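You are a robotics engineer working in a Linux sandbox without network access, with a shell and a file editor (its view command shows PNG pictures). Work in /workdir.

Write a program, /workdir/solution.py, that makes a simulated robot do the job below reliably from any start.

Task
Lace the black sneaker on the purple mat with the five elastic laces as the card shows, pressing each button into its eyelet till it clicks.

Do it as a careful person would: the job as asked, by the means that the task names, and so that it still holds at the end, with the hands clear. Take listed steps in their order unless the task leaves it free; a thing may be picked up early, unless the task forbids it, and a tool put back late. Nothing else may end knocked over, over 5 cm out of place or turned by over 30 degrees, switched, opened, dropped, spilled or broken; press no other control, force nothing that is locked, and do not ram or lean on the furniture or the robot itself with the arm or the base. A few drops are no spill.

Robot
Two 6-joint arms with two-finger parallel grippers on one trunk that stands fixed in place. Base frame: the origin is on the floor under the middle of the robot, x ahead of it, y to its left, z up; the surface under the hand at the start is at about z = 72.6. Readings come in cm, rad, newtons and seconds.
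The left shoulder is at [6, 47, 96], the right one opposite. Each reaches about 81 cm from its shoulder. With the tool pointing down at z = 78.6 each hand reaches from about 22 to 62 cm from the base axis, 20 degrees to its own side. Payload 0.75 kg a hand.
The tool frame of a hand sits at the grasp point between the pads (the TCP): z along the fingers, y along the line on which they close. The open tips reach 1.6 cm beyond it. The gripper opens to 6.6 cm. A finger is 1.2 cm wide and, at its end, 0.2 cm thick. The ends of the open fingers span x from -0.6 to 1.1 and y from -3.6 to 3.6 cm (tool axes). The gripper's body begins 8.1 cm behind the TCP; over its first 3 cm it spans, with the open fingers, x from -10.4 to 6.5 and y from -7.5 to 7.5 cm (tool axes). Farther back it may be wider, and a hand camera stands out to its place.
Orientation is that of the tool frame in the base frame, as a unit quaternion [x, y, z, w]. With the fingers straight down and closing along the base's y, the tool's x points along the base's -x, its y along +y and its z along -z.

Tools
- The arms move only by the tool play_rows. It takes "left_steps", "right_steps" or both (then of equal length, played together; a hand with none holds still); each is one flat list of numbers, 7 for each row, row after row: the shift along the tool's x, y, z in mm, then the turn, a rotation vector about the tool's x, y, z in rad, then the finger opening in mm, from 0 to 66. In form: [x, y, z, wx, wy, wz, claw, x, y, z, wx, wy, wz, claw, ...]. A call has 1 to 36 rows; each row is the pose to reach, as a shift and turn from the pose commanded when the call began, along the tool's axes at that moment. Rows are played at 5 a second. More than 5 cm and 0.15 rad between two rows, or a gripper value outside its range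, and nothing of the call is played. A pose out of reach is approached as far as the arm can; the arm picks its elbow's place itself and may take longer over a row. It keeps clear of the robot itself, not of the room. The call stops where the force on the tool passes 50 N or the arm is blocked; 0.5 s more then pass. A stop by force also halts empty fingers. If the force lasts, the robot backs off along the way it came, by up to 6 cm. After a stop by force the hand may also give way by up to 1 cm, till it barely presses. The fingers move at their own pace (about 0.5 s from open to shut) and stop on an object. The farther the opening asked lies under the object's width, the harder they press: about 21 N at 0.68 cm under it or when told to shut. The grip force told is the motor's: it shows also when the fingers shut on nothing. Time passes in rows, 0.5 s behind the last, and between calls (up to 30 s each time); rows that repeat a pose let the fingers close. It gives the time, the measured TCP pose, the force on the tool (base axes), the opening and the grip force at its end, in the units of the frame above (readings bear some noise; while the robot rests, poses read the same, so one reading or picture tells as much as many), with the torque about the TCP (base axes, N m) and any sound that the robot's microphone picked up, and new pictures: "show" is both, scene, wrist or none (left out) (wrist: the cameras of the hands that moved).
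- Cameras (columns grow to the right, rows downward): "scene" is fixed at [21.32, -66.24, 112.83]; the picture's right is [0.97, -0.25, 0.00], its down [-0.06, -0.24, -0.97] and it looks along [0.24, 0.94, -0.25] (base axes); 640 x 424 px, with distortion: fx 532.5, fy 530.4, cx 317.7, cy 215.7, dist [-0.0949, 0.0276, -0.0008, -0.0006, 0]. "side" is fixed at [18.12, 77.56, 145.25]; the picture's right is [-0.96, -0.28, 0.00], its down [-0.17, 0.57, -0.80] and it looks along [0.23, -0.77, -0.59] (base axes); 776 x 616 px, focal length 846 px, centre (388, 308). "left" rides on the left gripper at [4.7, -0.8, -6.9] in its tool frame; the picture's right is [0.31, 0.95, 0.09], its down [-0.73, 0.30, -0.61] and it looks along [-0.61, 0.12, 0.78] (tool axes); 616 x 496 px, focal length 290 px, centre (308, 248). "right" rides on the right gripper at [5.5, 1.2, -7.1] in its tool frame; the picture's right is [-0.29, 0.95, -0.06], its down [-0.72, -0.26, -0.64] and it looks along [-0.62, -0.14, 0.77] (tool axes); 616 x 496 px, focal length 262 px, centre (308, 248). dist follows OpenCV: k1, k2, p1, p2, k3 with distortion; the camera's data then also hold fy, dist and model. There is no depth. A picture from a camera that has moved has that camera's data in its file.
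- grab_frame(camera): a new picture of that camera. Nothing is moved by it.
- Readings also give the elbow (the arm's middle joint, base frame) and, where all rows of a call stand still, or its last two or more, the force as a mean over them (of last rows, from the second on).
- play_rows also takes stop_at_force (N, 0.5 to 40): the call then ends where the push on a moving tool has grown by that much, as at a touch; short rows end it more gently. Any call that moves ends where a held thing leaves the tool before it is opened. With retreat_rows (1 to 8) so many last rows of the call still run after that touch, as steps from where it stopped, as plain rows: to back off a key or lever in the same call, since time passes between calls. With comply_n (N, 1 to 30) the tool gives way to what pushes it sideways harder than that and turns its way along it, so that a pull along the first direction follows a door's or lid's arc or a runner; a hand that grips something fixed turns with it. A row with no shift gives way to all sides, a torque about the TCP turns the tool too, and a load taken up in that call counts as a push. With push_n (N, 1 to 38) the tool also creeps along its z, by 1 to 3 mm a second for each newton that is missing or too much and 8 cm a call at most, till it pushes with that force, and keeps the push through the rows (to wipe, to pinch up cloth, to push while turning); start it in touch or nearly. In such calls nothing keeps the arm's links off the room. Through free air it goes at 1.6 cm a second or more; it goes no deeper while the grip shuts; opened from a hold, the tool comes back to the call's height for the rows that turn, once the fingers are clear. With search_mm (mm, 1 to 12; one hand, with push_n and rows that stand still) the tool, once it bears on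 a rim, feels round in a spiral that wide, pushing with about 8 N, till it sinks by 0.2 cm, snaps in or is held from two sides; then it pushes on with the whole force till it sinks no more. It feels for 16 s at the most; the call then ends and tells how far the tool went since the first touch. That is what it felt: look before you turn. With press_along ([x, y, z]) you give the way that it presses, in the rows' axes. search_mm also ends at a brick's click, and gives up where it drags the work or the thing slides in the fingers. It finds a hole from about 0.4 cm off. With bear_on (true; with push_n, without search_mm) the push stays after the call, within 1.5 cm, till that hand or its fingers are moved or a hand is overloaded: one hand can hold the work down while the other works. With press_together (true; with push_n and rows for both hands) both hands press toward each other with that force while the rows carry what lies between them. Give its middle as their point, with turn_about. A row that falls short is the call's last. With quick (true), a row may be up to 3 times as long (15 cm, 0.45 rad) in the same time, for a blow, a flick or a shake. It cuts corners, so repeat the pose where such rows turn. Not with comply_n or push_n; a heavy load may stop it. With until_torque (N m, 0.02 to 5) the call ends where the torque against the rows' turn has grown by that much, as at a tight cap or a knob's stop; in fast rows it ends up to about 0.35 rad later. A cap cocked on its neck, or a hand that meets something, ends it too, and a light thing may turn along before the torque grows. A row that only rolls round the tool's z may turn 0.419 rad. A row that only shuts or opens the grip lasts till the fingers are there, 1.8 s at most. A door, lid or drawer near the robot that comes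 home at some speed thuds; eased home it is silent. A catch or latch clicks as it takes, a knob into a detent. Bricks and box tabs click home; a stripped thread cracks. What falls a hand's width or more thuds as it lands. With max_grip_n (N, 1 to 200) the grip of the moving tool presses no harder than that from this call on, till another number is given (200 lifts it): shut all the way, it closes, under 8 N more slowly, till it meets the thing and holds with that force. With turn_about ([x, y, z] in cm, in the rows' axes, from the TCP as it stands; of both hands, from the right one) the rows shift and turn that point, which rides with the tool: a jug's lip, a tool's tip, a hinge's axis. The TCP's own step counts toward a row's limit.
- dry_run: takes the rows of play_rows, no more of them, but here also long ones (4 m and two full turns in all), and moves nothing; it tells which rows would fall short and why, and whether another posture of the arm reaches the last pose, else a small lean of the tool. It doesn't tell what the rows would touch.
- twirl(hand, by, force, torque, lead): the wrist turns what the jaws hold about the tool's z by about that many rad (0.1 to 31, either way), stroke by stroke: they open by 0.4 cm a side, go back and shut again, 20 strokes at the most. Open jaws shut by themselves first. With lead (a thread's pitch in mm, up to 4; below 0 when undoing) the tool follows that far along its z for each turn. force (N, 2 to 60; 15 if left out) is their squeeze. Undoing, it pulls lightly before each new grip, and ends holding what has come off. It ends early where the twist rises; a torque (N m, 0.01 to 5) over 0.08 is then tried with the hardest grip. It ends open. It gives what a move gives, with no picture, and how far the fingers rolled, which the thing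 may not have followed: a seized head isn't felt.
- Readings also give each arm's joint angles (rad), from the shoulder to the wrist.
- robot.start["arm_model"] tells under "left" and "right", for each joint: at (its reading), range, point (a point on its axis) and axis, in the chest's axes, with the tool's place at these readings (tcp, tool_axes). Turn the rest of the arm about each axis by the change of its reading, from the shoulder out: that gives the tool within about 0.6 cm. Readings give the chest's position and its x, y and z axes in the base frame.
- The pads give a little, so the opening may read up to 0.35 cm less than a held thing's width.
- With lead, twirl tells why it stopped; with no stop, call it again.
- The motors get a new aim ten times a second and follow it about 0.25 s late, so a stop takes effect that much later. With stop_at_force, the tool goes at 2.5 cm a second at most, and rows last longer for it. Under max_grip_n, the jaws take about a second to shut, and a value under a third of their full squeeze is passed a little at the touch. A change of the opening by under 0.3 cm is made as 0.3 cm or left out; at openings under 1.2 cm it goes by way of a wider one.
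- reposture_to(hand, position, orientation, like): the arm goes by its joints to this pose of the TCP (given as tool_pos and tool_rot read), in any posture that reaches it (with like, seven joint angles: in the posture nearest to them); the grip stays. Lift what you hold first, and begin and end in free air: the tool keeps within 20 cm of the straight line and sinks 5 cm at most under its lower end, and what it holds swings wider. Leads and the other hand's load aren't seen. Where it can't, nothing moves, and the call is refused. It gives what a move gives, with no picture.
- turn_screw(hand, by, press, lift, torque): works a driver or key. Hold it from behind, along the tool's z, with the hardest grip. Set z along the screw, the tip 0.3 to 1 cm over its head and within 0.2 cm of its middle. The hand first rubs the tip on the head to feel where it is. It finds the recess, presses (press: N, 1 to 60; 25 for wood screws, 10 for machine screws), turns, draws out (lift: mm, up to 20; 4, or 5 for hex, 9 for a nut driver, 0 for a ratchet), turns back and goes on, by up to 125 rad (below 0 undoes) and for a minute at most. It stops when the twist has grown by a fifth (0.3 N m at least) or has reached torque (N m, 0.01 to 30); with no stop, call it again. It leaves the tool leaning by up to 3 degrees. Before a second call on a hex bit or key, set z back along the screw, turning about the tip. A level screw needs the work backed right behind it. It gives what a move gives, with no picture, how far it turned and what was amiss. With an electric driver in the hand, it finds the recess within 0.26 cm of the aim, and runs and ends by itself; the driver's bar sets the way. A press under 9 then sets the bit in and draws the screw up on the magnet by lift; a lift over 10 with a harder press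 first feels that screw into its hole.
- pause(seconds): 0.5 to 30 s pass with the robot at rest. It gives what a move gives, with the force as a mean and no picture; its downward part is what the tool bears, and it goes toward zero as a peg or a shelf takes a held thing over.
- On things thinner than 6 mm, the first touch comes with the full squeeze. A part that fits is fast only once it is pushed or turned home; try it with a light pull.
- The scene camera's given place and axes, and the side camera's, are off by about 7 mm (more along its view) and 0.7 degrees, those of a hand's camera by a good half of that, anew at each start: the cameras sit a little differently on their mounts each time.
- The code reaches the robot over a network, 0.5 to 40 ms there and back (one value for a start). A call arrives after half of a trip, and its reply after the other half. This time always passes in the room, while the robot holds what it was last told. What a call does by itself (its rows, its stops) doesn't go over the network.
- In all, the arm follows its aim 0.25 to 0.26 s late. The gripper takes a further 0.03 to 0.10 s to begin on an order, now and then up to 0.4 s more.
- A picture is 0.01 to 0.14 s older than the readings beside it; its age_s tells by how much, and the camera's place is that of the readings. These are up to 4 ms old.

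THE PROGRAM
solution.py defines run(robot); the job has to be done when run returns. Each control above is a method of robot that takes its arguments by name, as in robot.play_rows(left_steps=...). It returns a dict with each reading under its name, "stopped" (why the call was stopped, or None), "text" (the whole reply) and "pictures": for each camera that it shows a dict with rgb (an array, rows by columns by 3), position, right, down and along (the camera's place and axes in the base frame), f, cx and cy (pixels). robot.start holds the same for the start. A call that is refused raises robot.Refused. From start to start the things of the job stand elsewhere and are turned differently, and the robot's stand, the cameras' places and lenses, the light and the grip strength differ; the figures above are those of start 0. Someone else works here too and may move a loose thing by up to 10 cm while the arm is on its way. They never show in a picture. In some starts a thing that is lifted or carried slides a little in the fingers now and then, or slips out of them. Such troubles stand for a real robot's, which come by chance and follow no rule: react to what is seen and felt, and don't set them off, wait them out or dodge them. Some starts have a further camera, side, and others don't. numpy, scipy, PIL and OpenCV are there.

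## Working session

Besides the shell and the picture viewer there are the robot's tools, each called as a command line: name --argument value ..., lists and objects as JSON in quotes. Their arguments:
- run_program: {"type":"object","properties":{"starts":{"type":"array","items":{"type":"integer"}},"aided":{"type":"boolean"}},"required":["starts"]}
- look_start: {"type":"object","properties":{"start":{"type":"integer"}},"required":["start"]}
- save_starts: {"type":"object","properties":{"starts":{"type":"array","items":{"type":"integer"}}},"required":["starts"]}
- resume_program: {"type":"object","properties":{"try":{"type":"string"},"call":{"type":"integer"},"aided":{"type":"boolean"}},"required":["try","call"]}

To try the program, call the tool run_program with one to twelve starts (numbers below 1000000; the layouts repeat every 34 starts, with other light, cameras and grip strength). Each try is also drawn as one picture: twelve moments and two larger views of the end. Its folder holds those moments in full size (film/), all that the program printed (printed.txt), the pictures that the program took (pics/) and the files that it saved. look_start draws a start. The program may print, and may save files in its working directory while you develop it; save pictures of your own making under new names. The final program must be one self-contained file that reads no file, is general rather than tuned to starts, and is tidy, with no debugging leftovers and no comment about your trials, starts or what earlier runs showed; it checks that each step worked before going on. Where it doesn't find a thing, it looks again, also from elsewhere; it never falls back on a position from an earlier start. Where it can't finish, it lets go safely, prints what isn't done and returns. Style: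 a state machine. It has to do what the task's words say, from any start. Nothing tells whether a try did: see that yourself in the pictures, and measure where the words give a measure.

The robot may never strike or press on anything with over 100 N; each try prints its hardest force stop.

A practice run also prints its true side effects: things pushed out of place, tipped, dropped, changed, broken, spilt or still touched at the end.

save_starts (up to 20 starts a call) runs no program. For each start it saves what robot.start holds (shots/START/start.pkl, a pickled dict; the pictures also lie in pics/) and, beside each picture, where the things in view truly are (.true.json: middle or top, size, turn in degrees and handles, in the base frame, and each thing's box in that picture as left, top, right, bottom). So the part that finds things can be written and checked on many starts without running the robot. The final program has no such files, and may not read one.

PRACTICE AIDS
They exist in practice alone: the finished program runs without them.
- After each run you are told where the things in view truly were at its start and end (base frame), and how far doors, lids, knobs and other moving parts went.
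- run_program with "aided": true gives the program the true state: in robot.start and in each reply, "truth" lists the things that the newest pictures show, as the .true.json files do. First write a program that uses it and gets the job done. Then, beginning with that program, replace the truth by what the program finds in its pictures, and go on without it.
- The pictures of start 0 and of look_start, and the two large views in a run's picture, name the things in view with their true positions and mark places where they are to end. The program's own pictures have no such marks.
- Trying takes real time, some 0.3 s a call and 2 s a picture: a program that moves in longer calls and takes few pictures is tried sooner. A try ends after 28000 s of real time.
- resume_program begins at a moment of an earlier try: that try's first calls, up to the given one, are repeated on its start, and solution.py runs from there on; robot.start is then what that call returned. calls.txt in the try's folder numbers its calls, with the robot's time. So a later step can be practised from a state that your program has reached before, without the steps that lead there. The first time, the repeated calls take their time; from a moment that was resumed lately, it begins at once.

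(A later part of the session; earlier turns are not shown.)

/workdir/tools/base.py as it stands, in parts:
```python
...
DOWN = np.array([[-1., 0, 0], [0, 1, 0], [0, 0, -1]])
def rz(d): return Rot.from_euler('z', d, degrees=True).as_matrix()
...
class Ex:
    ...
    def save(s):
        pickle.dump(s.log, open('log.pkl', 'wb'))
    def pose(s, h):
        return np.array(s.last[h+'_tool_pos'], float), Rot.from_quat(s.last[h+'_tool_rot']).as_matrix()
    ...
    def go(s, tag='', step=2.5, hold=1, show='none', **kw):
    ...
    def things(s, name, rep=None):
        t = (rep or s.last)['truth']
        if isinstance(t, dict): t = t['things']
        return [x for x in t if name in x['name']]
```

```bash
cd /workdir; ls runs/003_start0 runs/003_start0/*/; head -c 7000 runs/003_start0/printed.txt | cut -c1-1200; cat runs/003_start0/calls.txt | cut -c1-250; python3 - <<'E'
import pickle
L=pickle.load(open('runs/003_start0/log.pkl','rb'))
for i in (1,8,13):
    print(i, L[i][1]['text'][:1500]); print(L[i][1].keys())
print([t for t in L[10][1]['truth'] if 'button' not in t['name']])
E
```

```text
runs/003_start0:
calls.txt
film
film.png
log.pkl
pics
printed.txt
solution.py

runs/003_start0/film/:
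00_0s.png
01_3s.png
02_3s.png
03_8s.png
04_15s.png
05_15s.png
06_16s.png
07_16s.png
08_23s.png
09_27s.png
10_27s.png
11_32s.png

runs/003_start0/pics/:
000_left.json
000_left.png
000_right.json
000_right.png
000_scene.json
000_scene.png
000_side.json
000_side.png
001_left.json
001_left.png
001_right.json
001_right.png
001_scene.json
001_scene.png
002_left.json
002_left.png
003_left.json
003_left.png
004_left.json
004_left.png
004_scene.json
004_scene.png
005_left.json
005_left.png
006_left.json
006_left.png
009_right.json
009_right.png
009_scene.json
009_scene.png
010_right.json
010_right.png
011_right.json
011_right.png
012_right.json
012_right.png
013_right.json
013_right.png
014_right.json
014_right.png
016_right.json
016_right.png
017_right.json
017_right.png
017_scene.json
017_scene.png
018_right.json
018_right.png
019_right.json
019_right.png
[{'name': 'white elastic lace', 'centre': [51.5, 21.3, 74.7], 'corners': [[51.2, 23.3, 74.7], [51.9, 19.2, 74.7], [51.9, 19.2, 74.7], [51.2, 23.3, 74.7]], 'top_z': 74.7}, {'name': 'white lace button', 'centre': [51.2, 23.3, 74.5], 'size': [1.1, 1.1, 1.9], 'yaw': -80.0, 'tilt': 0, 'foot_top_z': [73.5, 75.4]}, {'name': 'white lace button', 'centre': [51.9, 19.2, 74.5], 'size': [1.1, 1.1, 1.9], 'yaw': -80.0, 'tilt': 0, 'foot_top_z': [73.5, 75.4]}, {'name': 'orange elastic lace', 'centre': [44.6, 20.1, 74.7], 'corners': [[44.2, 22.6, 74.7], [45.1, 17.6, 74.7], [45.1, 17.6, 74.7], [44.2, 22.6, 74.7]], 'top_z': 74.7}, {'name': 'orange lace button', 'centre': [44.2, 22.6, 74.5], 'size': [1.1, 1.1, 1.9], 'yaw': -80.0, 'tilt': 0, 'foot_top_z': [73.5, 75.4]}, {'name': 'orange lace button', 'centre': [45.1, 17.6, 74.5], 'size': [1.1, 1.1, 1.9], 'yaw': -80.0, 'tilt': 0, 'foot_top_z': [73.5, 75.4]}, {'name': 'orange elastic lace', 'centre':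 [55.0, 21.9, 74.7], 'corners': [[54.6, 24.4, 74.7], [55.4, 19.3, 74.7], [55.4, 19.3, 74.7], [54.6, 24.4, 74.7]], 'top_z': 74.7}, {'name': 'orange lace button', 'centre': [54.6, 24.4, 74.5], 'size': [1.1, 1.1, 1.9], 'yaw': -80.0, 'tilt': 0, 'foot_top_z': [73.
['Refused', 'start']
[1] a t=3.0 left pos [48.49 21.43 88.71] err [-0.05  0.16  0.21] rerr [0.3 0.1 0. ] F [-11.2, 7.0, 0.1] gap 3.0 g 0.0 stop None
[1] a t=3.0 right pos [ 45.06 -15.31  98.49] err [ 0.16  0.19 -1.41] rerr [-0.3  1.1  0. ] F [14.3, 11.5, 1.5] gap 3.0 g 0.1 stop None
time_s: 3.0
left_tool_pos: [48.49, 21.43, 88.71]
left_tool_rot: [0.0, 1.0, 0.003, -0.001]
left_contact_force: [-11.2, 7.0, 0.1]
left_wrist_torque: [-0.04, 0.09, 0.03]
left_finger_gap: 3.0
left_grip_force: 0.0
left_joint angles: [0.543, 0.571, 0.0, 1.319, -0.003, 1.257, 0.543]
left_elbow: [24.19, 36.0, 117.99]
right_tool_pos: [45.06, -15.31, 98.49]
right_tool_rot: [0.0, 1.0, -0.003, -0.01]
right_contact_force: [14.3, 11.5, 1.5]
right_wrist_torque: [0.05, -0.17, -0.01]
right_finger_gap: 3.0
right_grip_force: 0.1
right_joint angles: [0.679, 0.546, 0.0, 1.028, 0.009, 1.587, 0.677]
right_elbow: [22.09, -33.99, 118.48]
left joints allow a turn about the tool's z of: [3.491, -2.443]
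right joints allow a turn about the tool's z of: [2.269, -3.665]
chest position: [-0.01, 0.01, 95.98]
chest axes: [[1.0, 0.0, 0.0], [0.0, 1.0, 0.0], [0.0, 0.0, 1.0]]
dict_keys(['stopped', 'text', 'time_s', 'left_tool_pos', 'left_tool_rot', 'left_contact_force', 'left_wrist_torque', 'left_finger_gap', 'left_grip_force', 'left_joint angles', 'left_elbow', 'right_tool_pos', 'right_tool_rot', 'right_contact_force', 'right_wrist_torque', 'right_finger_gap', 'right_grip_force', 'right_joint angles', 'right_elbow', "left joints allow a turn about the tool's z of", "right joints allow a turn about the tool's z of", 'chest position', 'chest axes', 'truth', 'pictures'])
[{'name': 'white elastic lace', 'centre': [51.5, 21.3, 74.7], 'corners': [[51.2, 23.3, 74.7], [51.9, 19.2, 74.7], [51.9, 19.2, 74.7], [51.2, 23.3, 74.7]], 'top_z': 74.7}, {'name': 'white lace button', 'centre': [51.2, 23.3, 74.5], 'size': [1.1, 1.1, 1.9], 'yaw': -80.0, 'tilt': 0, 'foot_top_z': [73.5, 75.4]}, {'name': 'white lace button', 'centre': [51.9, 19.2, 74.5], 'size': [1.1, 1.1, 1.9], 'yaw': -80.0, 'tilt': 0, 'foot_top_z': [73.5, 75.4]}, {'name': 'orange elastic lace', 'centre': [44.6, 20.1, 74.7], 'corners': [[44.2, 22.6, 74.7], [45.1, 17.6, 74.7], [45.1, 17.6, 74.7], [44.2, 22.6, 74.7]], 'top_z': 74.7}, {'name': 'orange lace button', 'centre': [44.2, 22.6, 74.5], 'size': [1.1, 1.1, 1.9], 'yaw': -80.0, 'tilt': 0, 'foot_top_z': [73.5, 75.4]}, {'name': 'orange lace button', 'centre': [45.1, 17.6, 74.5], 'size': [1.1, 1.1, 1.9], 'yaw': -80.0, 'tilt': 0, 'foot_top_z': [73.5, 75.4]}, {'name': 'orange elastic lace', 'centre': [55.0, 21.9, 74.7], 'corners': [[54.6, 24.4, 74.7], [55.4, 19.3, 74.7], [55.4, 19.3, 74.7], [54.6, 24.4, 74.7]], 'top_z': 74.7}, {'name': 'orange lace button', 'centre': [54.6, 24.4, 74.5],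 'size': [1.1, 1.1, 1.9], 'yaw': -80.0, 'tilt': 0, 'foot_top_z': [73.
[2] b t=4.3 left pos [49.67 21.   82.06] err [ 0.13 -0.27  0.56] rerr [ 0.1 -0.3  0.1] F [-0.7, -1.0, 3.8] gap 3.0 g 0.1 stop None
[3] c t=5.2 left pos [49.9  21.   79.59] err [ 0.36 -0.27  0.59] rerr [ 0.  -0.5  0.1] F [1.9, -1.2, 3.7] gap 3.0 g 0.0 stop None
[4] d t=7.8 left pos [49.79 21.04 79.42] err [ 0.25 -0.23  0.42] rerr [ 0.1 -0.3  0.3] F [1.6, -1.6, 3.0] gap 3.0 g 0.1 stop None
[5] e t=10.5 left pos [47.29 21.66 77.69] err [-0.25  0.39 -1.31] rerr [1.2 1.1 0.3] F [8.8, -7.1, -5.6] gap 6.6 g 0.2 stop None
[6] e t=12.0 left pos [49.3  21.24 84.84] err [-0.24 -0.03  0.34] rerr [ 0.2 -0.5  0.2] F
1 3.0 s play_rows
2 4.3 s play_rows
3 5.2 s play_rows
4 7.8 s play_rows
5 10.5 s play_rows
6 12.0 s play_rows
7 14.6 s play_rows
8 16.1 s play_rows
9 17.4 s play_rows
10 18.4 s play_rows
11 19.3 s play_rows
12 20.9 s play_rows
13 22.6 s play_rows
14 25.4 s play_rows
15 27.1 s play_rows
16 30.7 s play_rows
17 32.0 s play_rows
1 time_s: 3.0
left_tool_pos: [48.49, 21.43, 88.71]
left_tool_rot: [0.0, 1.0, 0.003, -0.001]
left_contact_force: [-11.2, 7.0, 0.1]
left_wrist_torque: [-0.04, 0.09, 0.03]
left_finger_gap: 3.0
left_grip_force: 0.0
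left_joint angles: [0.543, 0.571, 0.0, 1.319, -0.003, 1.257, 0.543]
left_elbow: [24.19, 36.0, 117.99]
right_tool_pos: [45.06, -15.31, 98.49]
right_tool_rot: [0.0, 1.0, -0.003, -0.01]
right_contact_force: [14.3, 11.5, 1.5]
right_wrist_torque: [0.05, -0.17, -0.01]
right_finger_gap: 3.0
right_grip_force: 0.1
right_joint angles: [0.679, 0.546, 0.0, 1.028, 0.009, 1.587, 0.677]
right_elbow: [22.09, -33.99, 118.48]
left joints allow a turn about the tool's z of: [3.491, -2.443]
right joints allow a turn about the tool's z of: [2.269, -3.665]
chest position: [-0.01, 0.01, 95.98]
chest axes: [[1.0, 0.0, 0.0], [0.0, 1.0, 0.0], [0.0, 0.0, 1.0]]
dict_keys(['stopped', 'text', 'time_s', 'left_tool_pos', 'left_tool_rot', 'left_contact_force', 'left_wrist_torque', 'left_finger_gap', 'left_grip_force', 'left_joint angles', 'left_elbow', 'right_tool_pos', 'right_tool_rot', 'right_contact_force', 'right_wrist_torque', 'right_finger_gap', 'right_grip_force', 'right_joint angles', 'right_elbow', "left joints allow a turn about the tool's z of", "right joints allow a turn about the tool's z of", 'chest position', 'chest axes', 'truth', 'pictures'])
8 time_s: 16.1
left_tool_pos: [41.8, 36.11, 95.85]
left_tool_rot: [-0.001, 1.0, 0.002, -0.009]
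left_contact_force: [11.4, -4.1, -1.4]
left_wrist_torque: [-0.07, -0.3, 0.03]
left_finger_gap: 6.57
left_grip_force: 0.0
left_joint angles: [0.295, 0.113, 0.0, 1.773, 0.0, 1.274, 0.295]
left_elbow: [14.9, 44.29, 125.11]
right_tool_pos: [44.88, -5.32, 96.93]
right_tool_rot: [-0.001, 1.0, 0.005, 0.001]
right_contact_force: [-8.5, -9.0, -2.6]
right_wrist_torque: [0.2, -0.07, 0.03]
right_finger_gap: 6.6
right_grip_force: 0.0
right_joint angles: [0.819, 0.981, 0.0, 0.279, 0.007, 1.873, 0.817]
right_elbow: [25.31, -26.38, 107.71]
right hand out of reach, approached as far as the arm can: row 5 (row 5: the arm is stretched; short by 1.3 cm and 0.0 rad)
right joints allow a turn about the tool's z of: [2.094, -3.84]
chest position: [-0.01, 0.01, 95.98]
chest axes: [[1.0, 0.0, 0.0], [0.0, 1.0, 0.0], [0.0, 0.0, 1.0]]
dict_keys(['stopped', 'text', 'time_s', 'left_tool_pos', 'left_tool_rot', 'left_contact_force', 'left_wrist_torque', 'left_finger_gap', 'left_grip_force', 'left_joint angles', 'left_elbow', 'right_tool_pos', 'right_tool_rot', 'right_contact_force', 'right_wrist_torque', 'right_finger_gap', 'right_grip_force', 'right_joint angles', 'right_elbow', 'right hand out of reach, approached as far as the arm can', "right joints allow a turn about the tool's z of", 'chest position', 'chest axes', 'truth', 'pictures'])
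13 time_s: 22.6
left_tool_pos: [41.8, 36.13, 95.85]
left_tool_rot: [-0.001, 1.0, 0.002, -0.009]
left_contact_force: [9.9, -3.9, -0.8]
left_wrist_torque: [-0.07, -0.29, 0.0]
left_finger_gap: 6.57
left_grip_force: 0.1
left_joint angles: [0.295, 0.113, 0.0, 1.775, 0.0, 1.274, 0.295]
left_elbow: [14.9, 44.29, 125.11]
right_tool_pos: [45.34, -4.72, 89.84]
right_tool_rot: [-0.001, 0.999, -0.042, 0.001]
right_contact_force: [-6.2, -6.9, 0.4]
right_wrist_torque: [0.21, -0.1, 0.03]
right_finger_gap: 6.6
right_grip_force: 0.2
right_joint angles: [0.841, 1.115, 0.0, 0.258, -0.059, 1.829, 0.824]
right_elbow: [25.7, -25.01, 103.9]
right hand out of reach, approached as far as the arm can: row 6 (row 6: the arm is stretched; short by 0.9 cm and 0.122 rad)
right joints allow a turn about the tool's z of: [2.094, -3.84]
chest position: [-0.01, 0.01, 95.98]
chest axes: [[1.0, 0.0, 0.0], [0.0, 1.0, 0.0], [0.0, 0.0, 1.0]]
dict_keys(['stopped', 'text', 'time_s', 'left_tool_pos', 'left_tool_rot', 'left_contact_force', 'left_wrist_torque', 'left_finger_gap', 'left_grip_force', 'left_joint angles', 'left_elbow', 'right_tool_pos', 'right_tool_rot', 'right_contact_force', 'right_wrist_torque', 'right_finger_gap', 'right_grip_force', 'right_joint angles', 'right_elbow', 'right hand out of reach, approached as far as the arm can', "right joints allow a turn about the tool's z of", 'chest position', 'chest axes', 'truth', 'pictures'])
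[{'name': 'white elastic lace', 'centre': [51.5, 21.3, 74.7], 'corners': [[51.2, 23.3, 74.7], [51.9, 19.2, 74.7], [51.9, 19.2, 74.7], [51.2, 23.3, 74.7]], 'top_z': 74.7}, {'name': 'orange elastic lace', 'centre': [44.6, 20.1, 74.7], 'corners': [[44.2, 22.6, 74.7], [45.1, 17.6, 74.7], [45.1, 17.6, 74.7], [44.2, 22.6, 74.7]], 'top_z': 74.7}, {'name': 'orange elastic lace', 'centre': [55.0, 21.9, 74.7], 'corners': [[54.6, 24.4, 74.7], [55.4, 19.3, 74.7], [55.4, 19.3, 74.7], [54.6, 24.4, 74.7]], 'top_z': 74.7}, {'name': 'blue elastic lace', 'centre': [58.4, 22.4, 74.7], 'corners': [[58.0, 25.1, 74.7], [58.9, 19.8, 74.7], [58.9, 19.8, 74.7], [58.0, 25.1, 74.7]], 'top_z': 74.7}, {'name': 'blue elastic lace', 'centre': [48.1, 20.7, 74.7], 'corners': [[47.6, 23.4, 74.7], [48.5, 18.0, 74.7], [48.5, 18.0, 74.7], [47.6, 23.4, 74.7]], 'top_z': 74.7}, {'name': 'lasted sneaker', 'centre': [44.9, 2.5, 77.9], 'size': [28.8, 9.9, 10.0], 'yaw': -178.0, 'tilt': 0, 'foot_top_z': [72.9, 83.0]}]
```

View /workdir/runs/003_start0/film.png

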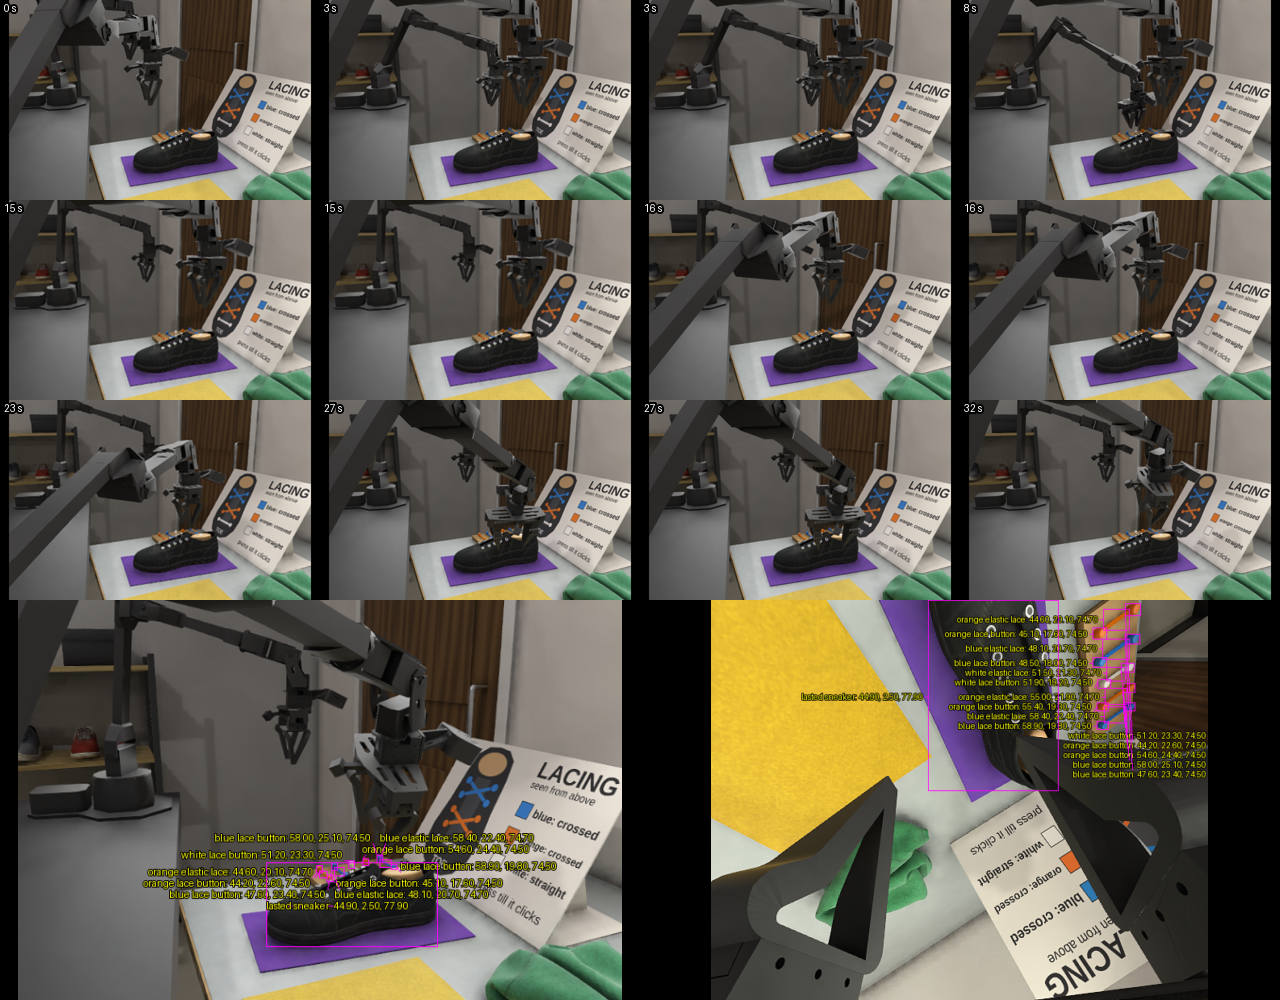

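```bash
cd /workdir; cat > tools/mont.py <<'E'
import sys
from PIL import Image, ImageDraw
def mont(files,out,cols=3,scale=1.0,crop=None):
    ims=[]
    for f in files:
        im=Image.open(f).convert('RGB')
        if crop: im=im.crop(crop)
        im=im.resize((int(im.width*scale),int(im.height*scale)),Image.LANCZOS); ImageDraw.Draw(im).text((3,3),f.split('/')[-1],fill=(255,0,0)); ims.append(im)
    w=max(i.width for i in ims);h=max(i.height for i in ims)
    M=Image.new('RGB',(w*cols,h*((len(ims)+cols-1)//cols)))
    for i,im in enumerate(ims): M.paste(im,(i%cols*w,i//cols*h))
    M.save(out)
if __name__=='__main__':
    a=sys.argv[1:]; crop=None
    if a[3].count(',')==3: crop=tuple(map(int,a.pop(3).split(',')))
    mont(a[3:],a[0],int(a[1]),float(a[2]),crop)
E
P=runs/003_start0/pics; python3 tools/mont.py view/a.png 3 1 $P/00[1-6]_left.png;  python3 tools/mont.py view/b.png 3 1 $P/01[0-7]_right.png
```

```text
(no output)
```

View /workdir/view/a.png

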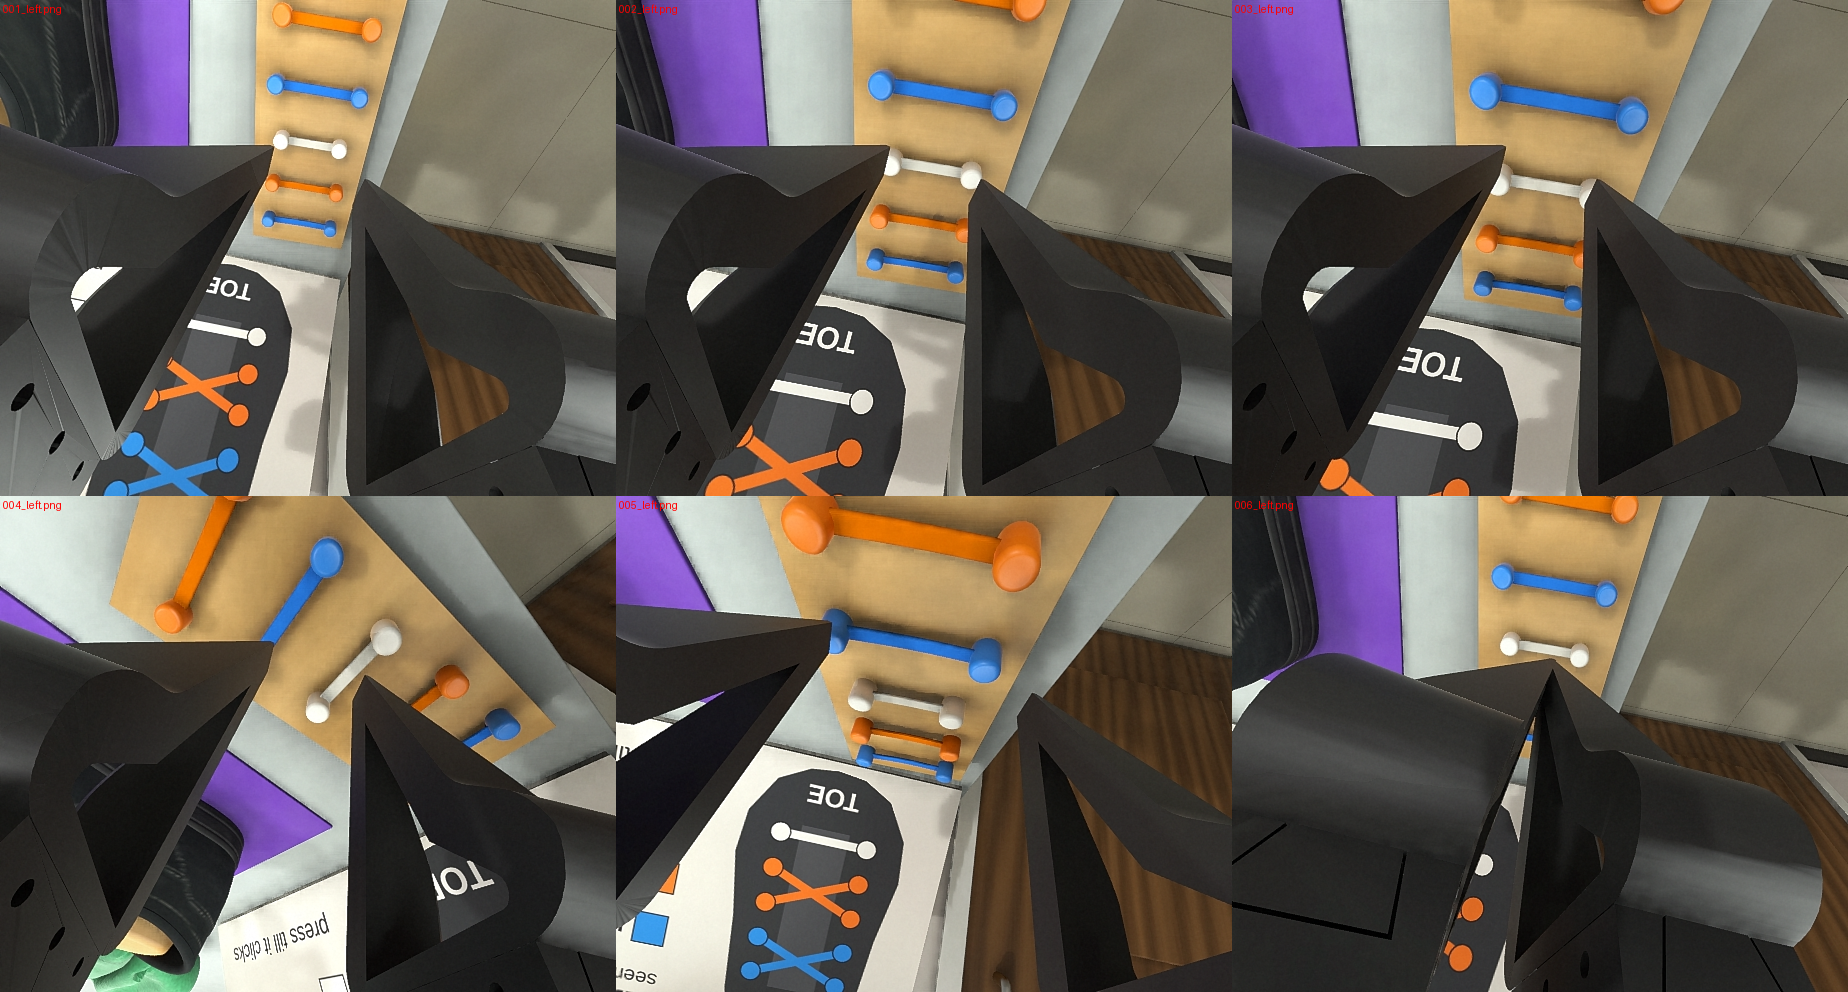

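View /workdir/view/b.png

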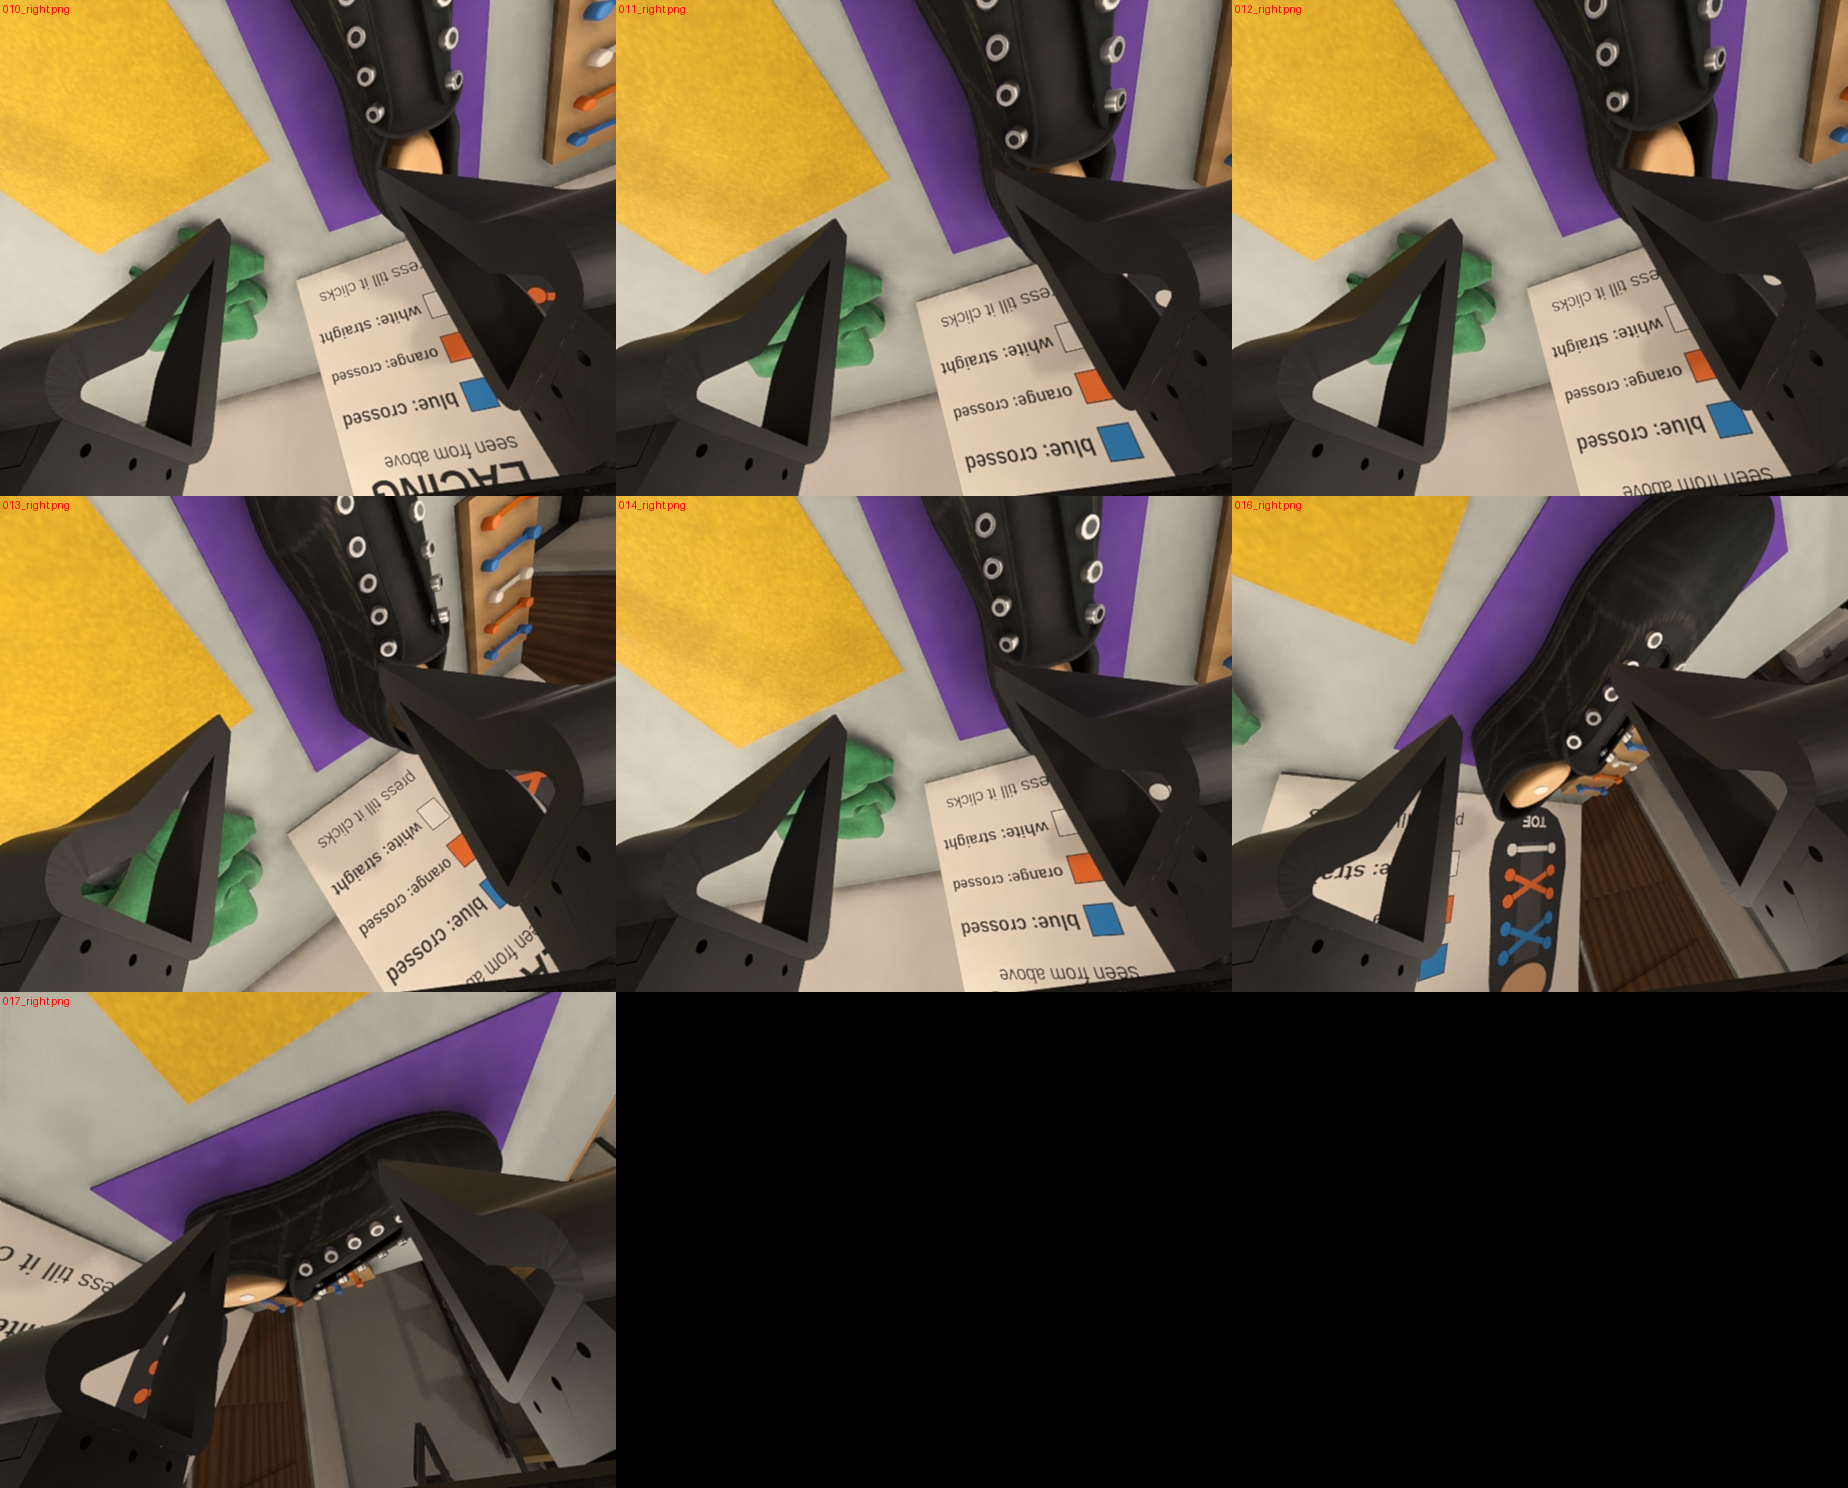

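```bash
cd /workdir; python3 - <<'E'
import pickle, numpy as np
from scipy.spatial.transform import Rotation as Rot
np.set_printoptions(precision=3,suppress=True,linewidth=150)
def zero(m):
    P=np.array(m['point'],float);A=np.array(m['axis'],float);t=np.array(m['tcp'],float);T=np.array(m['tool_axes'],float).T
    for j in range(7):
        if j==2: continue
        R=Rot.from_rotvec(-m['at'][j]*A[j]/np.linalg.norm(A[j])).as_matrix()
        P[j+1:]=(P[j+1:]-P[j])@R.T+P[j];A[j+1:]=A[j+1:]@R.T;t=R@(t-P[j])+P[j];T=R@T
    return P,A,t,T
for s in (0,5,21):
    st=pickle.load(open(f'shots/{s}/start.pkl','rb'))
    for h in ('left','right'):
        P,A,t,T=zero(st['arm_model'][h]); print(s,h,st['chest position']); 
        if s==0: print(np.c_[P,A],t,T,sep='\n')
        else: print(P[[0,1,3,5,6]].ravel(),t)
E
```

```text
0 left [-0.01, 0.01, 95.98]
[[ 6.    47.    -4.8    0.     0.    -1.   ]
 [ 6.    47.     0.    -0.     1.     0.   ]
 [ 6.    47.     0.     0.     0.     0.   ]
 [11.952 46.996 29.998 -0.     1.    -0.   ]
 [11.946 46.998 49.998 -0.     0.    -1.   ]
 [11.948 46.994 60.    -0.     1.     0.   ]
 [11.945 47.001 70.48  -0.     0.    -1.   ]]
[11.939 46.998 79.98 ]
[[ 1.     0.001 -0.001]
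 [-0.001  1.    -0.   ]
 [ 0.001  0.     1.   ]]
0 right [-0.01, 0.01, 95.98]
[[  6.    -47.     -4.81    0.      0.      1.   ]
 [  6.    -47.      0.      0.      1.      0.   ]
 [  6.    -47.      0.      0.      0.      0.   ]
 [ 11.952 -46.994  30.      0.      1.      0.   ]
 [ 11.954 -47.     50.001  -0.      0.      1.   ]
 [ 11.95  -46.998  59.999   0.      1.      0.   ]
 [ 11.944 -46.996  70.47    0.      0.      1.   ]]
[ 11.934 -47.003  79.972]
[[ 1.    -0.001 -0.001]
 [ 0.001  1.     0.   ]
 [ 0.001 -0.     1.   ]]
5 left [0.02, 0.01, 96.02]
[ 6.    47.    -4.81   6.    47.     0.    11.961 47.002 30.003 11.966 46.995 59.998 11.968 47.002 70.47 ] [11.957 47.005 79.97 ]
5 right [0.02, 0.01, 96.02]
[  6.    -47.     -4.8     6.    -47.      0.     11.954 -46.998  29.996  11.952 -46.996  60.001  11.949 -47.003  70.473] [ 11.95  -47.008  79.974]
21 left [-0.0, -0.0, 96.0]
[ 6.    47.    -4.8    6.    47.     0.    11.952 47.    30.001 11.956 46.999 60.    11.955 46.996 70.471] [11.944 46.992 79.971]
21 right [-0.0, -0.0, 96.0]
[  6.    -47.     -4.81    6.    -47.      0.     11.952 -47.003  29.998  11.946 -46.997  60.004  11.949 -46.996  70.485] [ 11.941 -46.997  79.986]
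```

```bash
cd /workdir; cat > tools/kin.py <<'E'
import numpy as np
from scipy.spatial.transform import Rotation as Rot
SHOULDER = {'left': np.array([6., 47, 96]), 'right': np.array([6., -47, 96])}
UPPER, BEND, FORE, HAND = np.hypot(5.955, 30), np.arctan2(5.955, 30), 30.0, 19.97
def Rz(a):
    c, s = np.cos(a), np.sin(a); return np.array([[c, -s, 0], [s, c, 0], [0, 0, 1.]])
def Ry(a):
    c, s = np.cos(a), np.sin(a); return np.array([[c, 0, s], [0, 1., 0], [-s, 0, c]])
def fk(h, q):
    A = Rz(q[0]); F = A@Ry(q[1]+q[2])
    w = SHOULDER[h] + UPPER*(A@Ry(q[1]+BEND))[:, 2] + FORE*F[:, 2]
    R = F@Rz(q[3])@Ry(q[4])@Rz(q[5])
    return w + HAND*R[:, 2], R
def ik(h, p, R):
    w = p - HAND*R[:, 2] - SHOULDER[h]
    d = np.linalg.norm(w)
    c = (d*d-UPPER**2-FORE**2)/(2*UPPER*FORE)
    if abs(c) > 1: return None
    e = np.arccos(c); q0 = np.arctan2(w[1], w[0])
    q1 = np.arctan2(np.hypot(w[0], w[1]), w[2]) - np.arctan2(FORE*np.sin(e), UPPER+FORE*c) - BEND
    q2 = e+BEND
    M = (Rz(q0)@Ry(q1+q2)).T@R
    return np.array([q0, q1, q2, np.arctan2(M[1, 2], M[0, 2]), np.arccos(np.clip(M[2, 2], -1, 1)), np.arctan2(M[2, 1], -M[2, 0])])
def jq(h, rep):
    q = np.delete(np.array(rep[h+'_joint angles'], float), 2)
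    return q*np.array([-1, 1, 1, -1, 1, -1]) if h == 'left' else q
E
cat >> tools/base.py <<'E'
    def at(s, tag, h, p, R, gap=None, n=3, show='none', **kw):
        gap = s.gap[h] if gap is None else gap
        p = np.array(p, float)
        off = s.cmd[h][0]-s.pose(h)[0]
        s.go(tag, **{h: (p+off*0, R, gap)}, **kw)
        for i in range(n):
            err = p-s.pose(h)[0]
            if np.linalg.norm(err) < 0.08: break
            s.go(tag+'+', **{h: (s.cmd[h][0]+err, R, gap)}, hold=0)
        if show != 'none': s.go(tag+'pic', **{h: (None,)}, hold=0, show=show)
E
cat > tools/e2.py <<'E'
def tr(e, name):
    for t in e.things(name): print('   ', {k: v for k, v in t.items() if k not in ('size', 'box')})
def run(robot):
    e = Ex(robot)
    try:
        b = np.array([47.6, 23.4, 75.4])
        R = rz(-80)@DOWN
        e.go('r', right=([35, -20, 100], DOWN, 66))
        e.at('a', 'left', b+[0, 0, 8], R, 25, show='wrist')
        e.at('b', 'left', b+[0, 0, 3], R, 25, show='wrist')
        e.at('c', 'left', b+[0, 0, 1.8], R, 25, show='wrist')
        print(e.last['left_joint angles'], ik('left', *e.pose('left')))
        q = ik('left', *e.cmd['left'])
        e.go('up', left=(e.cmd['left'][0]+[0, 0, 6],))
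        q = ik('left', *e.cmd['left'])
        rng = np.random.default_rng(0)
        for k in range(3):
            seq = [0.004]*10+[-0.004]*16+[0.004]*12+[-0.004]*6
            for d in seq:
                q = q+d*np.array([1, -1, 1, 2, -2, 2])*[1, 0.5, 2][k]
                p, R = fk('left', q)
                e.go('j', left=(p, R), hold=0)
    finally:
        e.save()
E
cat tools/kin.py tools/base.py tools/e2.py > solution.py
```

```text
(no output)
```

run_program --starts '[0]' --aided true

```text
start 0: the program ran to its end; ended at 114 s after 149 calls; force stops 0; side effects: none; picture: runs/004_start0/film.png
truly, at the start (base frame, cm): white elastic lace middle [51.5, 21.3, 74.7]; white lace button middle [51.2, 23.3, 74.5], turned -80.0 degrees; white lace button middle [51.9, 19.2, 74.5], turned -80.0 degrees; orange elastic lace middle [44.6, 20.1, 74.7]; orange lace button middle [44.2, 22.6, 74.5], turned -80.0 degrees; orange lace button middle [45.1, 17.6, 74.5], turned -80.0 degrees; orange elastic lace middle [55.0, 21.9, 74.7]; orange lace button middle [54.6, 24.4, 74.5], turned -80.0 degrees; orange lace button middle [55.4, 19.3, 74.5], turned -80.0 degrees; blue elastic lace middle [58.4, 22.4, 74.7]; blue lace button middle [58.0, 25.1, 74.5], turned -80.0 degrees; blue lace button middle [58.9, 19.8, 74.5], turned -80.0 degrees; blue elastic lace middle [48.1, 20.7, 74.7]; blue lace button middle [47.6, 23.4, 74.5], turned -80.0 degrees; blue lace button middle [48.5, 18.0, 74.5], turned -80.0 degrees; lasted sneaker middle [44.9, 2.5, 77.9], turned -178.0 degrees
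truly, at the end (base frame, cm): white elastic lace middle [51.5, 21.3, 74.7]; white lace button middle [51.2, 23.3, 74.5], turned -80.0 degrees; white lace button middle [51.9, 19.2, 74.5], turned -80.0 degrees; orange elastic lace middle [44.6, 20.1, 74.7]; orange lace button middle [44.2, 22.6, 74.5], turned -80.0 degrees; orange lace button middle [45.1, 17.6, 74.5], turned -80.0 degrees; orange elastic lace middle [55.0, 21.9, 74.7]; orange lace button middle [54.6, 24.4, 74.5], turned -80.0 degrees; orange lace button middle [55.4, 19.3, 74.5], turned -80.0 degrees; blue elastic lace middle [58.4, 22.4, 74.7]; blue lace button middle [58.0, 25.1, 74.5], turned -80.0 degrees; blue lace button middle [58.9, 19.8, 74.5], turned -80.0 degrees; blue elastic lace middle [48.1, 20.7, 74.7]; blue lace button middle [47.6, 23.4, 74.5], turned -80.0 degrees; blue lace button middle [48.5, 18.0, 74.5], turned -80.0 degrees; lace block middle [51.5, 21.3, 73.4], turned -80.0 degrees
2 0.2  0.26] rerr [ 0.1 -0.4 -0. ] F [-11.3, 7.7, 1.4] gap 2.52 g 0.2 stop None
[132] j t=101.4 left pos [45.1  20.89 82.17] err [-0.03 -0.06  0.1 ] rerr [ 0.3  0.3 -0. ] F [-0.6, -0.5, 2.0] gap 2.52 g 0.1 stop None
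[133] j t=102.1 left pos [45.73 21.51 82.03] err [ 0.12  0.06 -0.18] rerr [0.4 0.4 0.1] F [4.9, -3.0, 1.3] gap 2.52 g 0.1 stop None
[134] j t=102.8 left pos [46.04 22.03 81.73] err [-0.05  0.09 -0.63] rerr [ 0.6  0.9 -0.1] F [8.9, -6.0, -0.3] gap 2.52 g 0.1 stop None
[135] j t=103.5 left pos [46.47 22.6  81.49] err [-0.09  0.16 -1.02] rerr [0.8 1.2 0.3] F [10.8, -6.4, -1.6] gap 2.52 g 0.1 stop None
[136] j t=104.2 left pos [46.84 23.03 81.3 ] err [-0.18  0.09 -1.37] rerr [0.9 1.4 0.1] F [12.9, -7.9, -3.6] gap 2.52 g 0.0 stop None
[137] j t=105.0 left pos [47.2  23.51 81.37] err [-0.28  0.07 -1.47] rerr [1.1 1.7 0.1] F [12.1, -7.9, -3.5] gap 2.52 g 0.0 stop None
[138] j t=105.7 left pos [47.68 24.09 81.55] err [-0.25  0.15 -1.47] rerr [0.8 1.9 0.1] F [11.9, -8.2, -4.0] gap 2.52 g 0.0 stop None
[139] j t=106.5 left pos [48.15 24.61 81.74] err [-0.22  0.17 -1.46] rerr [1.  2.  0.2] F [12.5, -7.2, -4.7] gap 2.52 g 0.0 stop None
[140] j t=107.2 left pos [48.58 25.06 81.92] err [-0.23  0.11 -1.47] rerr [0.9 1.6 0.2] F [14.2, -7.2, -3.4] gap 2.52 g 0.1 stop None
[141] j t=107.9 left pos [48.98 25.6  82.07] err [-0.25  0.15 -1.52] rerr [1.  1.7 0.2] F [13.2, -7.2, -3.6] gap 2.52 g 0.1 stop None
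[142] j t=108.7 left pos [49.41 26.06 82.43] err [-0.24  0.11 -1.37] rerr [0.7 1.6 0.2] F [13.4, -6.6, -3.6] gap 2.52 g 0.1 stop None
[143] j t=109.4 left pos [49.83 26.5  82.58] err [-0.23  0.05 -1.43] rerr [0.8 1.9 0.3] F [12.9, -7.4, -3.8] gap 2.52 g 0.1 stop None
[144] j t=110.1 left pos [49.65 26.24 82.56] err [-0.    0.29 -1.24] rerr [ 0.9  1.  -0.4] F [8.8, -3.4, -3.8] gap 2.52 g 0.0 stop None
[145] j t=110.8 left pos [49.12 25.88 82.65] err [-0.11  0.43 -0.94] rerr [ 1.   1.1 -0. ] F [-3.8, 2.5, -3.3] gap 2.52 g 0.2 stop None
[146] j t=111.5 left pos [48.89 25.22 82.99] err [ 0.08  0.27 -0.4 ] rerr [ 0.6  0.7 -0.1] F [-8.4, 3.7, -1.3] gap 2.52 g 0.1 stop None
[147] j t=112.2 left pos [48.47 24.7  83.  ] err [ 0.1   0.26 -0.2 ] rerr [ 0.3  0.3 -0.2] F [-9.5, 5.4, -0.1] gap 2.52 g 0.1 stop None
[148] j t=113.0 left pos [48.13 24.14 83.29] err [0.2  0.2  0.27] rerr [ 0.1 -0.2 -0.3] F [-10.9, 6.6, 1.7] gap 2.52 g 0.0 stop None
[149] j t=113.7 left pos [47.69 23.72 83.05] err [0.21 0.28 0.21] rerr [ 0.3 -0.5 -0.3] F [-10.8, 6.8, 1.4] gap 2.52 g 0.0 stop None
```

```bash
cd /workdir; head -18 runs/004_start0/printed.txt | cut -c1-200; cat > tools/plot.py <<'E'
import numpy as np, cv2
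COL=[(200,0,0),(0,130,0),(0,0,220),(200,120,0),(150,0,150),(0,150,150),(0,0,0)]
def panel(series,title='',w=600,h=300,line=True):
    im=np.full((h,w,3),255,np.uint8)
    X=np.concatenate([np.asarray(s[0],float) for s in series]);Y=np.concatenate([np.asarray(s[1],float) for s in series])
    x0,x1,y0,y1=np.nanmin(X),np.nanmax(X)+1e-9,np.nanmin(Y),np.nanmax(Y)+1e-9
    f=lambda x,y:(int(50+(x-x0)/(x1-x0)*(w-60)),int(h-20-(y-y0)/(y1-y0)*(h-40)))
    for t in np.linspace(0,1,5):
        y=y0+t*(y1-y0);x=x0+t*(x1-x0)
        cv2.line(im,f(x0,y),f(x1,y),(225,225,225));cv2.putText(im,f'{y:.3g}',(0,f(x0,y)[1]),0,0.4,(0,0,0));cv2.putText(im,f'{x:.3g}',(f(x,y0)[0]-15,h-4),0,0.4,(0,0,0))
    for k,(x,y) in enumerate(series):
        P=[f(a,b) for a,b in zip(x,y) if np.isfinite(a+b)]
        for i,p in enumerate(P):
            cv2.circle(im,p,2,COL[k%7],-1)
            if i and line: cv2.line(im,P[i-1],p,COL[k%7])
    cv2.putText(im,title,(60,14),0,0.5,(0,0,0)); return im
def grid(ims,cols,out):
    h=max(i.shape[0] for i in ims);w=max(i.shape[1] for i in ims)
    M=np.zeros((h*((len(ims)+cols-1)//cols),w*cols,3),np.uint8)
    for i,im in enumerate(ims): M[i//cols*h:i//cols*h+im.shape[0],i%cols*w:i%cols*w+im.shape[1]]=im
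    cv2.imwrite(out,M[...,::-1])
E
python3 - <<'E'
import sys; sys.path.insert(0,'tools')
import pickle, numpy as np
from kin import *; from plot import *
L=pickle.load(open('runs/004_start0/log.pkl','rb'))
C=[];Q=[];Q2=[]
for tag,rep,cmd in L:
    if tag=='j':
        C.append(ik('left',*cmd['left']));Q.append(jq('left',rep));Q2.append(ik('left',np.array(rep['left_tool_pos']),Rot.from_quat(rep['left_tool_rot']).as_matrix()))
C,Q,Q2=map(np.array,(C,Q,Q2)); print((Q-Q2).mean(0),(Q-Q2).std(0))
n=np.arange(len(C))
grid([panel([(n,C[:,j]),(n,Q[:,j])],f'j{j}',w=800,h=260) for j in range(6)],2,'view/a.png')
print(np.round((C-Q).max(0),4),np.round((C-Q).min(0),4))
E
```

```text
[1] r t=2.4 right pos [ 35.02 -19.85  99.32] err [ 0.02  0.15 -0.68] rerr [-0.6  0.9 -0.2] F [9.8, 9.8, 2.3] gap 6.6 g 0.0 stop None
[2] a t=5.5 left pos [47.52 23.81 83.52] err [-0.08  0.41  0.12] rerr [0.3 0.4 0.3] F [-11.0, 5.3, 2.6] gap 2.52 g 0.0 stop None
[3] a+ t=6.2 left pos [47.69 23.35 83.5 ] err [0.01 0.36 0.22] rerr [ 0.2  0.  -0.2] F [-10.4, 6.4, 1.5] gap 2.52 g 0.0 stop None
[4] a+ t=6.9 left pos [47.67 23.32 83.42] err [0.08 0.28 0.24] rerr [ 0.2  0.1 -0.2] F [-9.1, 5.4, 2.6] gap 2.52 g 0.0 stop None
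[5] a+ t=7.6 left pos [47.72 23.29 83.42] err [0.2  0.17 0.26] rerr [ 0.2  0.  -0.2] F [-1.0, 1.0, 2.6] gap 2.52 g 0.1 stop None
[6] apic t=8.4 left pos [47.72 23.27 83.41] err [0.2  0.15 0.25] rerr [ 0.2  0.  -0.2] F [-1.5, 0.8, 4.0] gap 2.52 g 0.0 stop None
[7] b t=9.5 left pos [47.75 23.32 79.06] err [ 0.15 -0.08  0.66] rerr [-0.1 -0.3 -0. ] F [2.2, -0.8, 4.3] gap 2.52 g 0.1 stop None
[8] b+ t=10.2 left pos [47.77 23.3  78.35] err [ 0.32 -0.18  0.61] rerr [-0.1 -0.5 -0.2] F [2.0, -1.7, 4.0] gap 2.52 g 0.0 stop None
[9] b+ t=10.9 left pos [47.49 23.47 78.05] err [ 0.21 -0.11  0.26] rerr [ 0.  -0.2 -0.2] F [4.1, -1.8, 2.7] gap 2.52 g 0.1 stop None
[10] b+ t=11.7 left pos [47.45 23.5  78.05] err [ 0.06 -0.01 -0.09] rerr [ 0.1 -0.1 -0.2] F [-5.7, 3.0, 1.9] gap 2.52 g 0.0 stop None
[11] bpic t=12.4 left pos [47.4  23.52 78.04] err [ 0.01  0.01 -0.1 ] rerr [ 0.1  0.1 -0.1] F [-6.1, 3.5, 1.2] gap 2.52 g 0.0 stop None
[12] c t=13.3 left pos [47.37 23.54 77.41] err [-0.23  0.14  0.21] rerr [ 0.2  0.3 -0.2] F [-9.7, 6.1, 3.7] gap 2.52 g 0.1 stop None
[13] c+ t=14.0 left pos [47.73 23.33 77.28] err [-0.1   0.07  0.29] rerr [ 0.2  0.  -0.2] F [-9.9, 6.1, 2.9] gap 2.52 g 0.0 stop None
[14] c+ t=14.7 left pos [47.82 23.29 77.27] err [ 0.12 -0.04  0.36] rerr [ 0.  -0.2 -0.2] F [-2.0, 1.2, 3.2] gap 2.52 g 0.1 stop None
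[15] c+ t=15.4 left pos [47.58 23.42 76.99] err [ 0.1  -0.02  0.15] rerr [ 0.1 -0.1 -0.2] F [5.3, -2.5, 2.1] gap 2.52 g 0.1 stop None
[16] cpic t=16.2 left pos [47.56 23.43 76.97] err [ 0.08 -0.01  0.13] rerr [ 0.2  0.  -0.1] F [5.1, -2.2, 2.7] gap 2.52 g 0.1 stop None
[0.517, 0.702, 0.0, 1.52, -0.003, 0.923, -0.88] [-0.5168752   0.70153074  1.51829699  0.00292193  0.92337281  0.87929323]
[17] up t=17.5 left pos [46.92 23.81 80.92] err [-0.56  0.37 -1.92] rerr [ 1.3  1.9 -0.1] F [-0.6, 0.2, -8.0] gap 2.52 g 0.1 stop None
[-2.35043091e-04 -9.15935565e-05 -3.94021767e-04  7.63411378e-04
  6.20907191e-04  2.92759551e-04] [0.00068453 0.00081803 0.00126526 0.00106744 0.00147181 0.00120419]
[0.0045 0.0122 0.0174 0.006  0.009  0.0107] [-0.0065 -0.0398 -0.0136 -0.014  -0.016  -0.0093]
```

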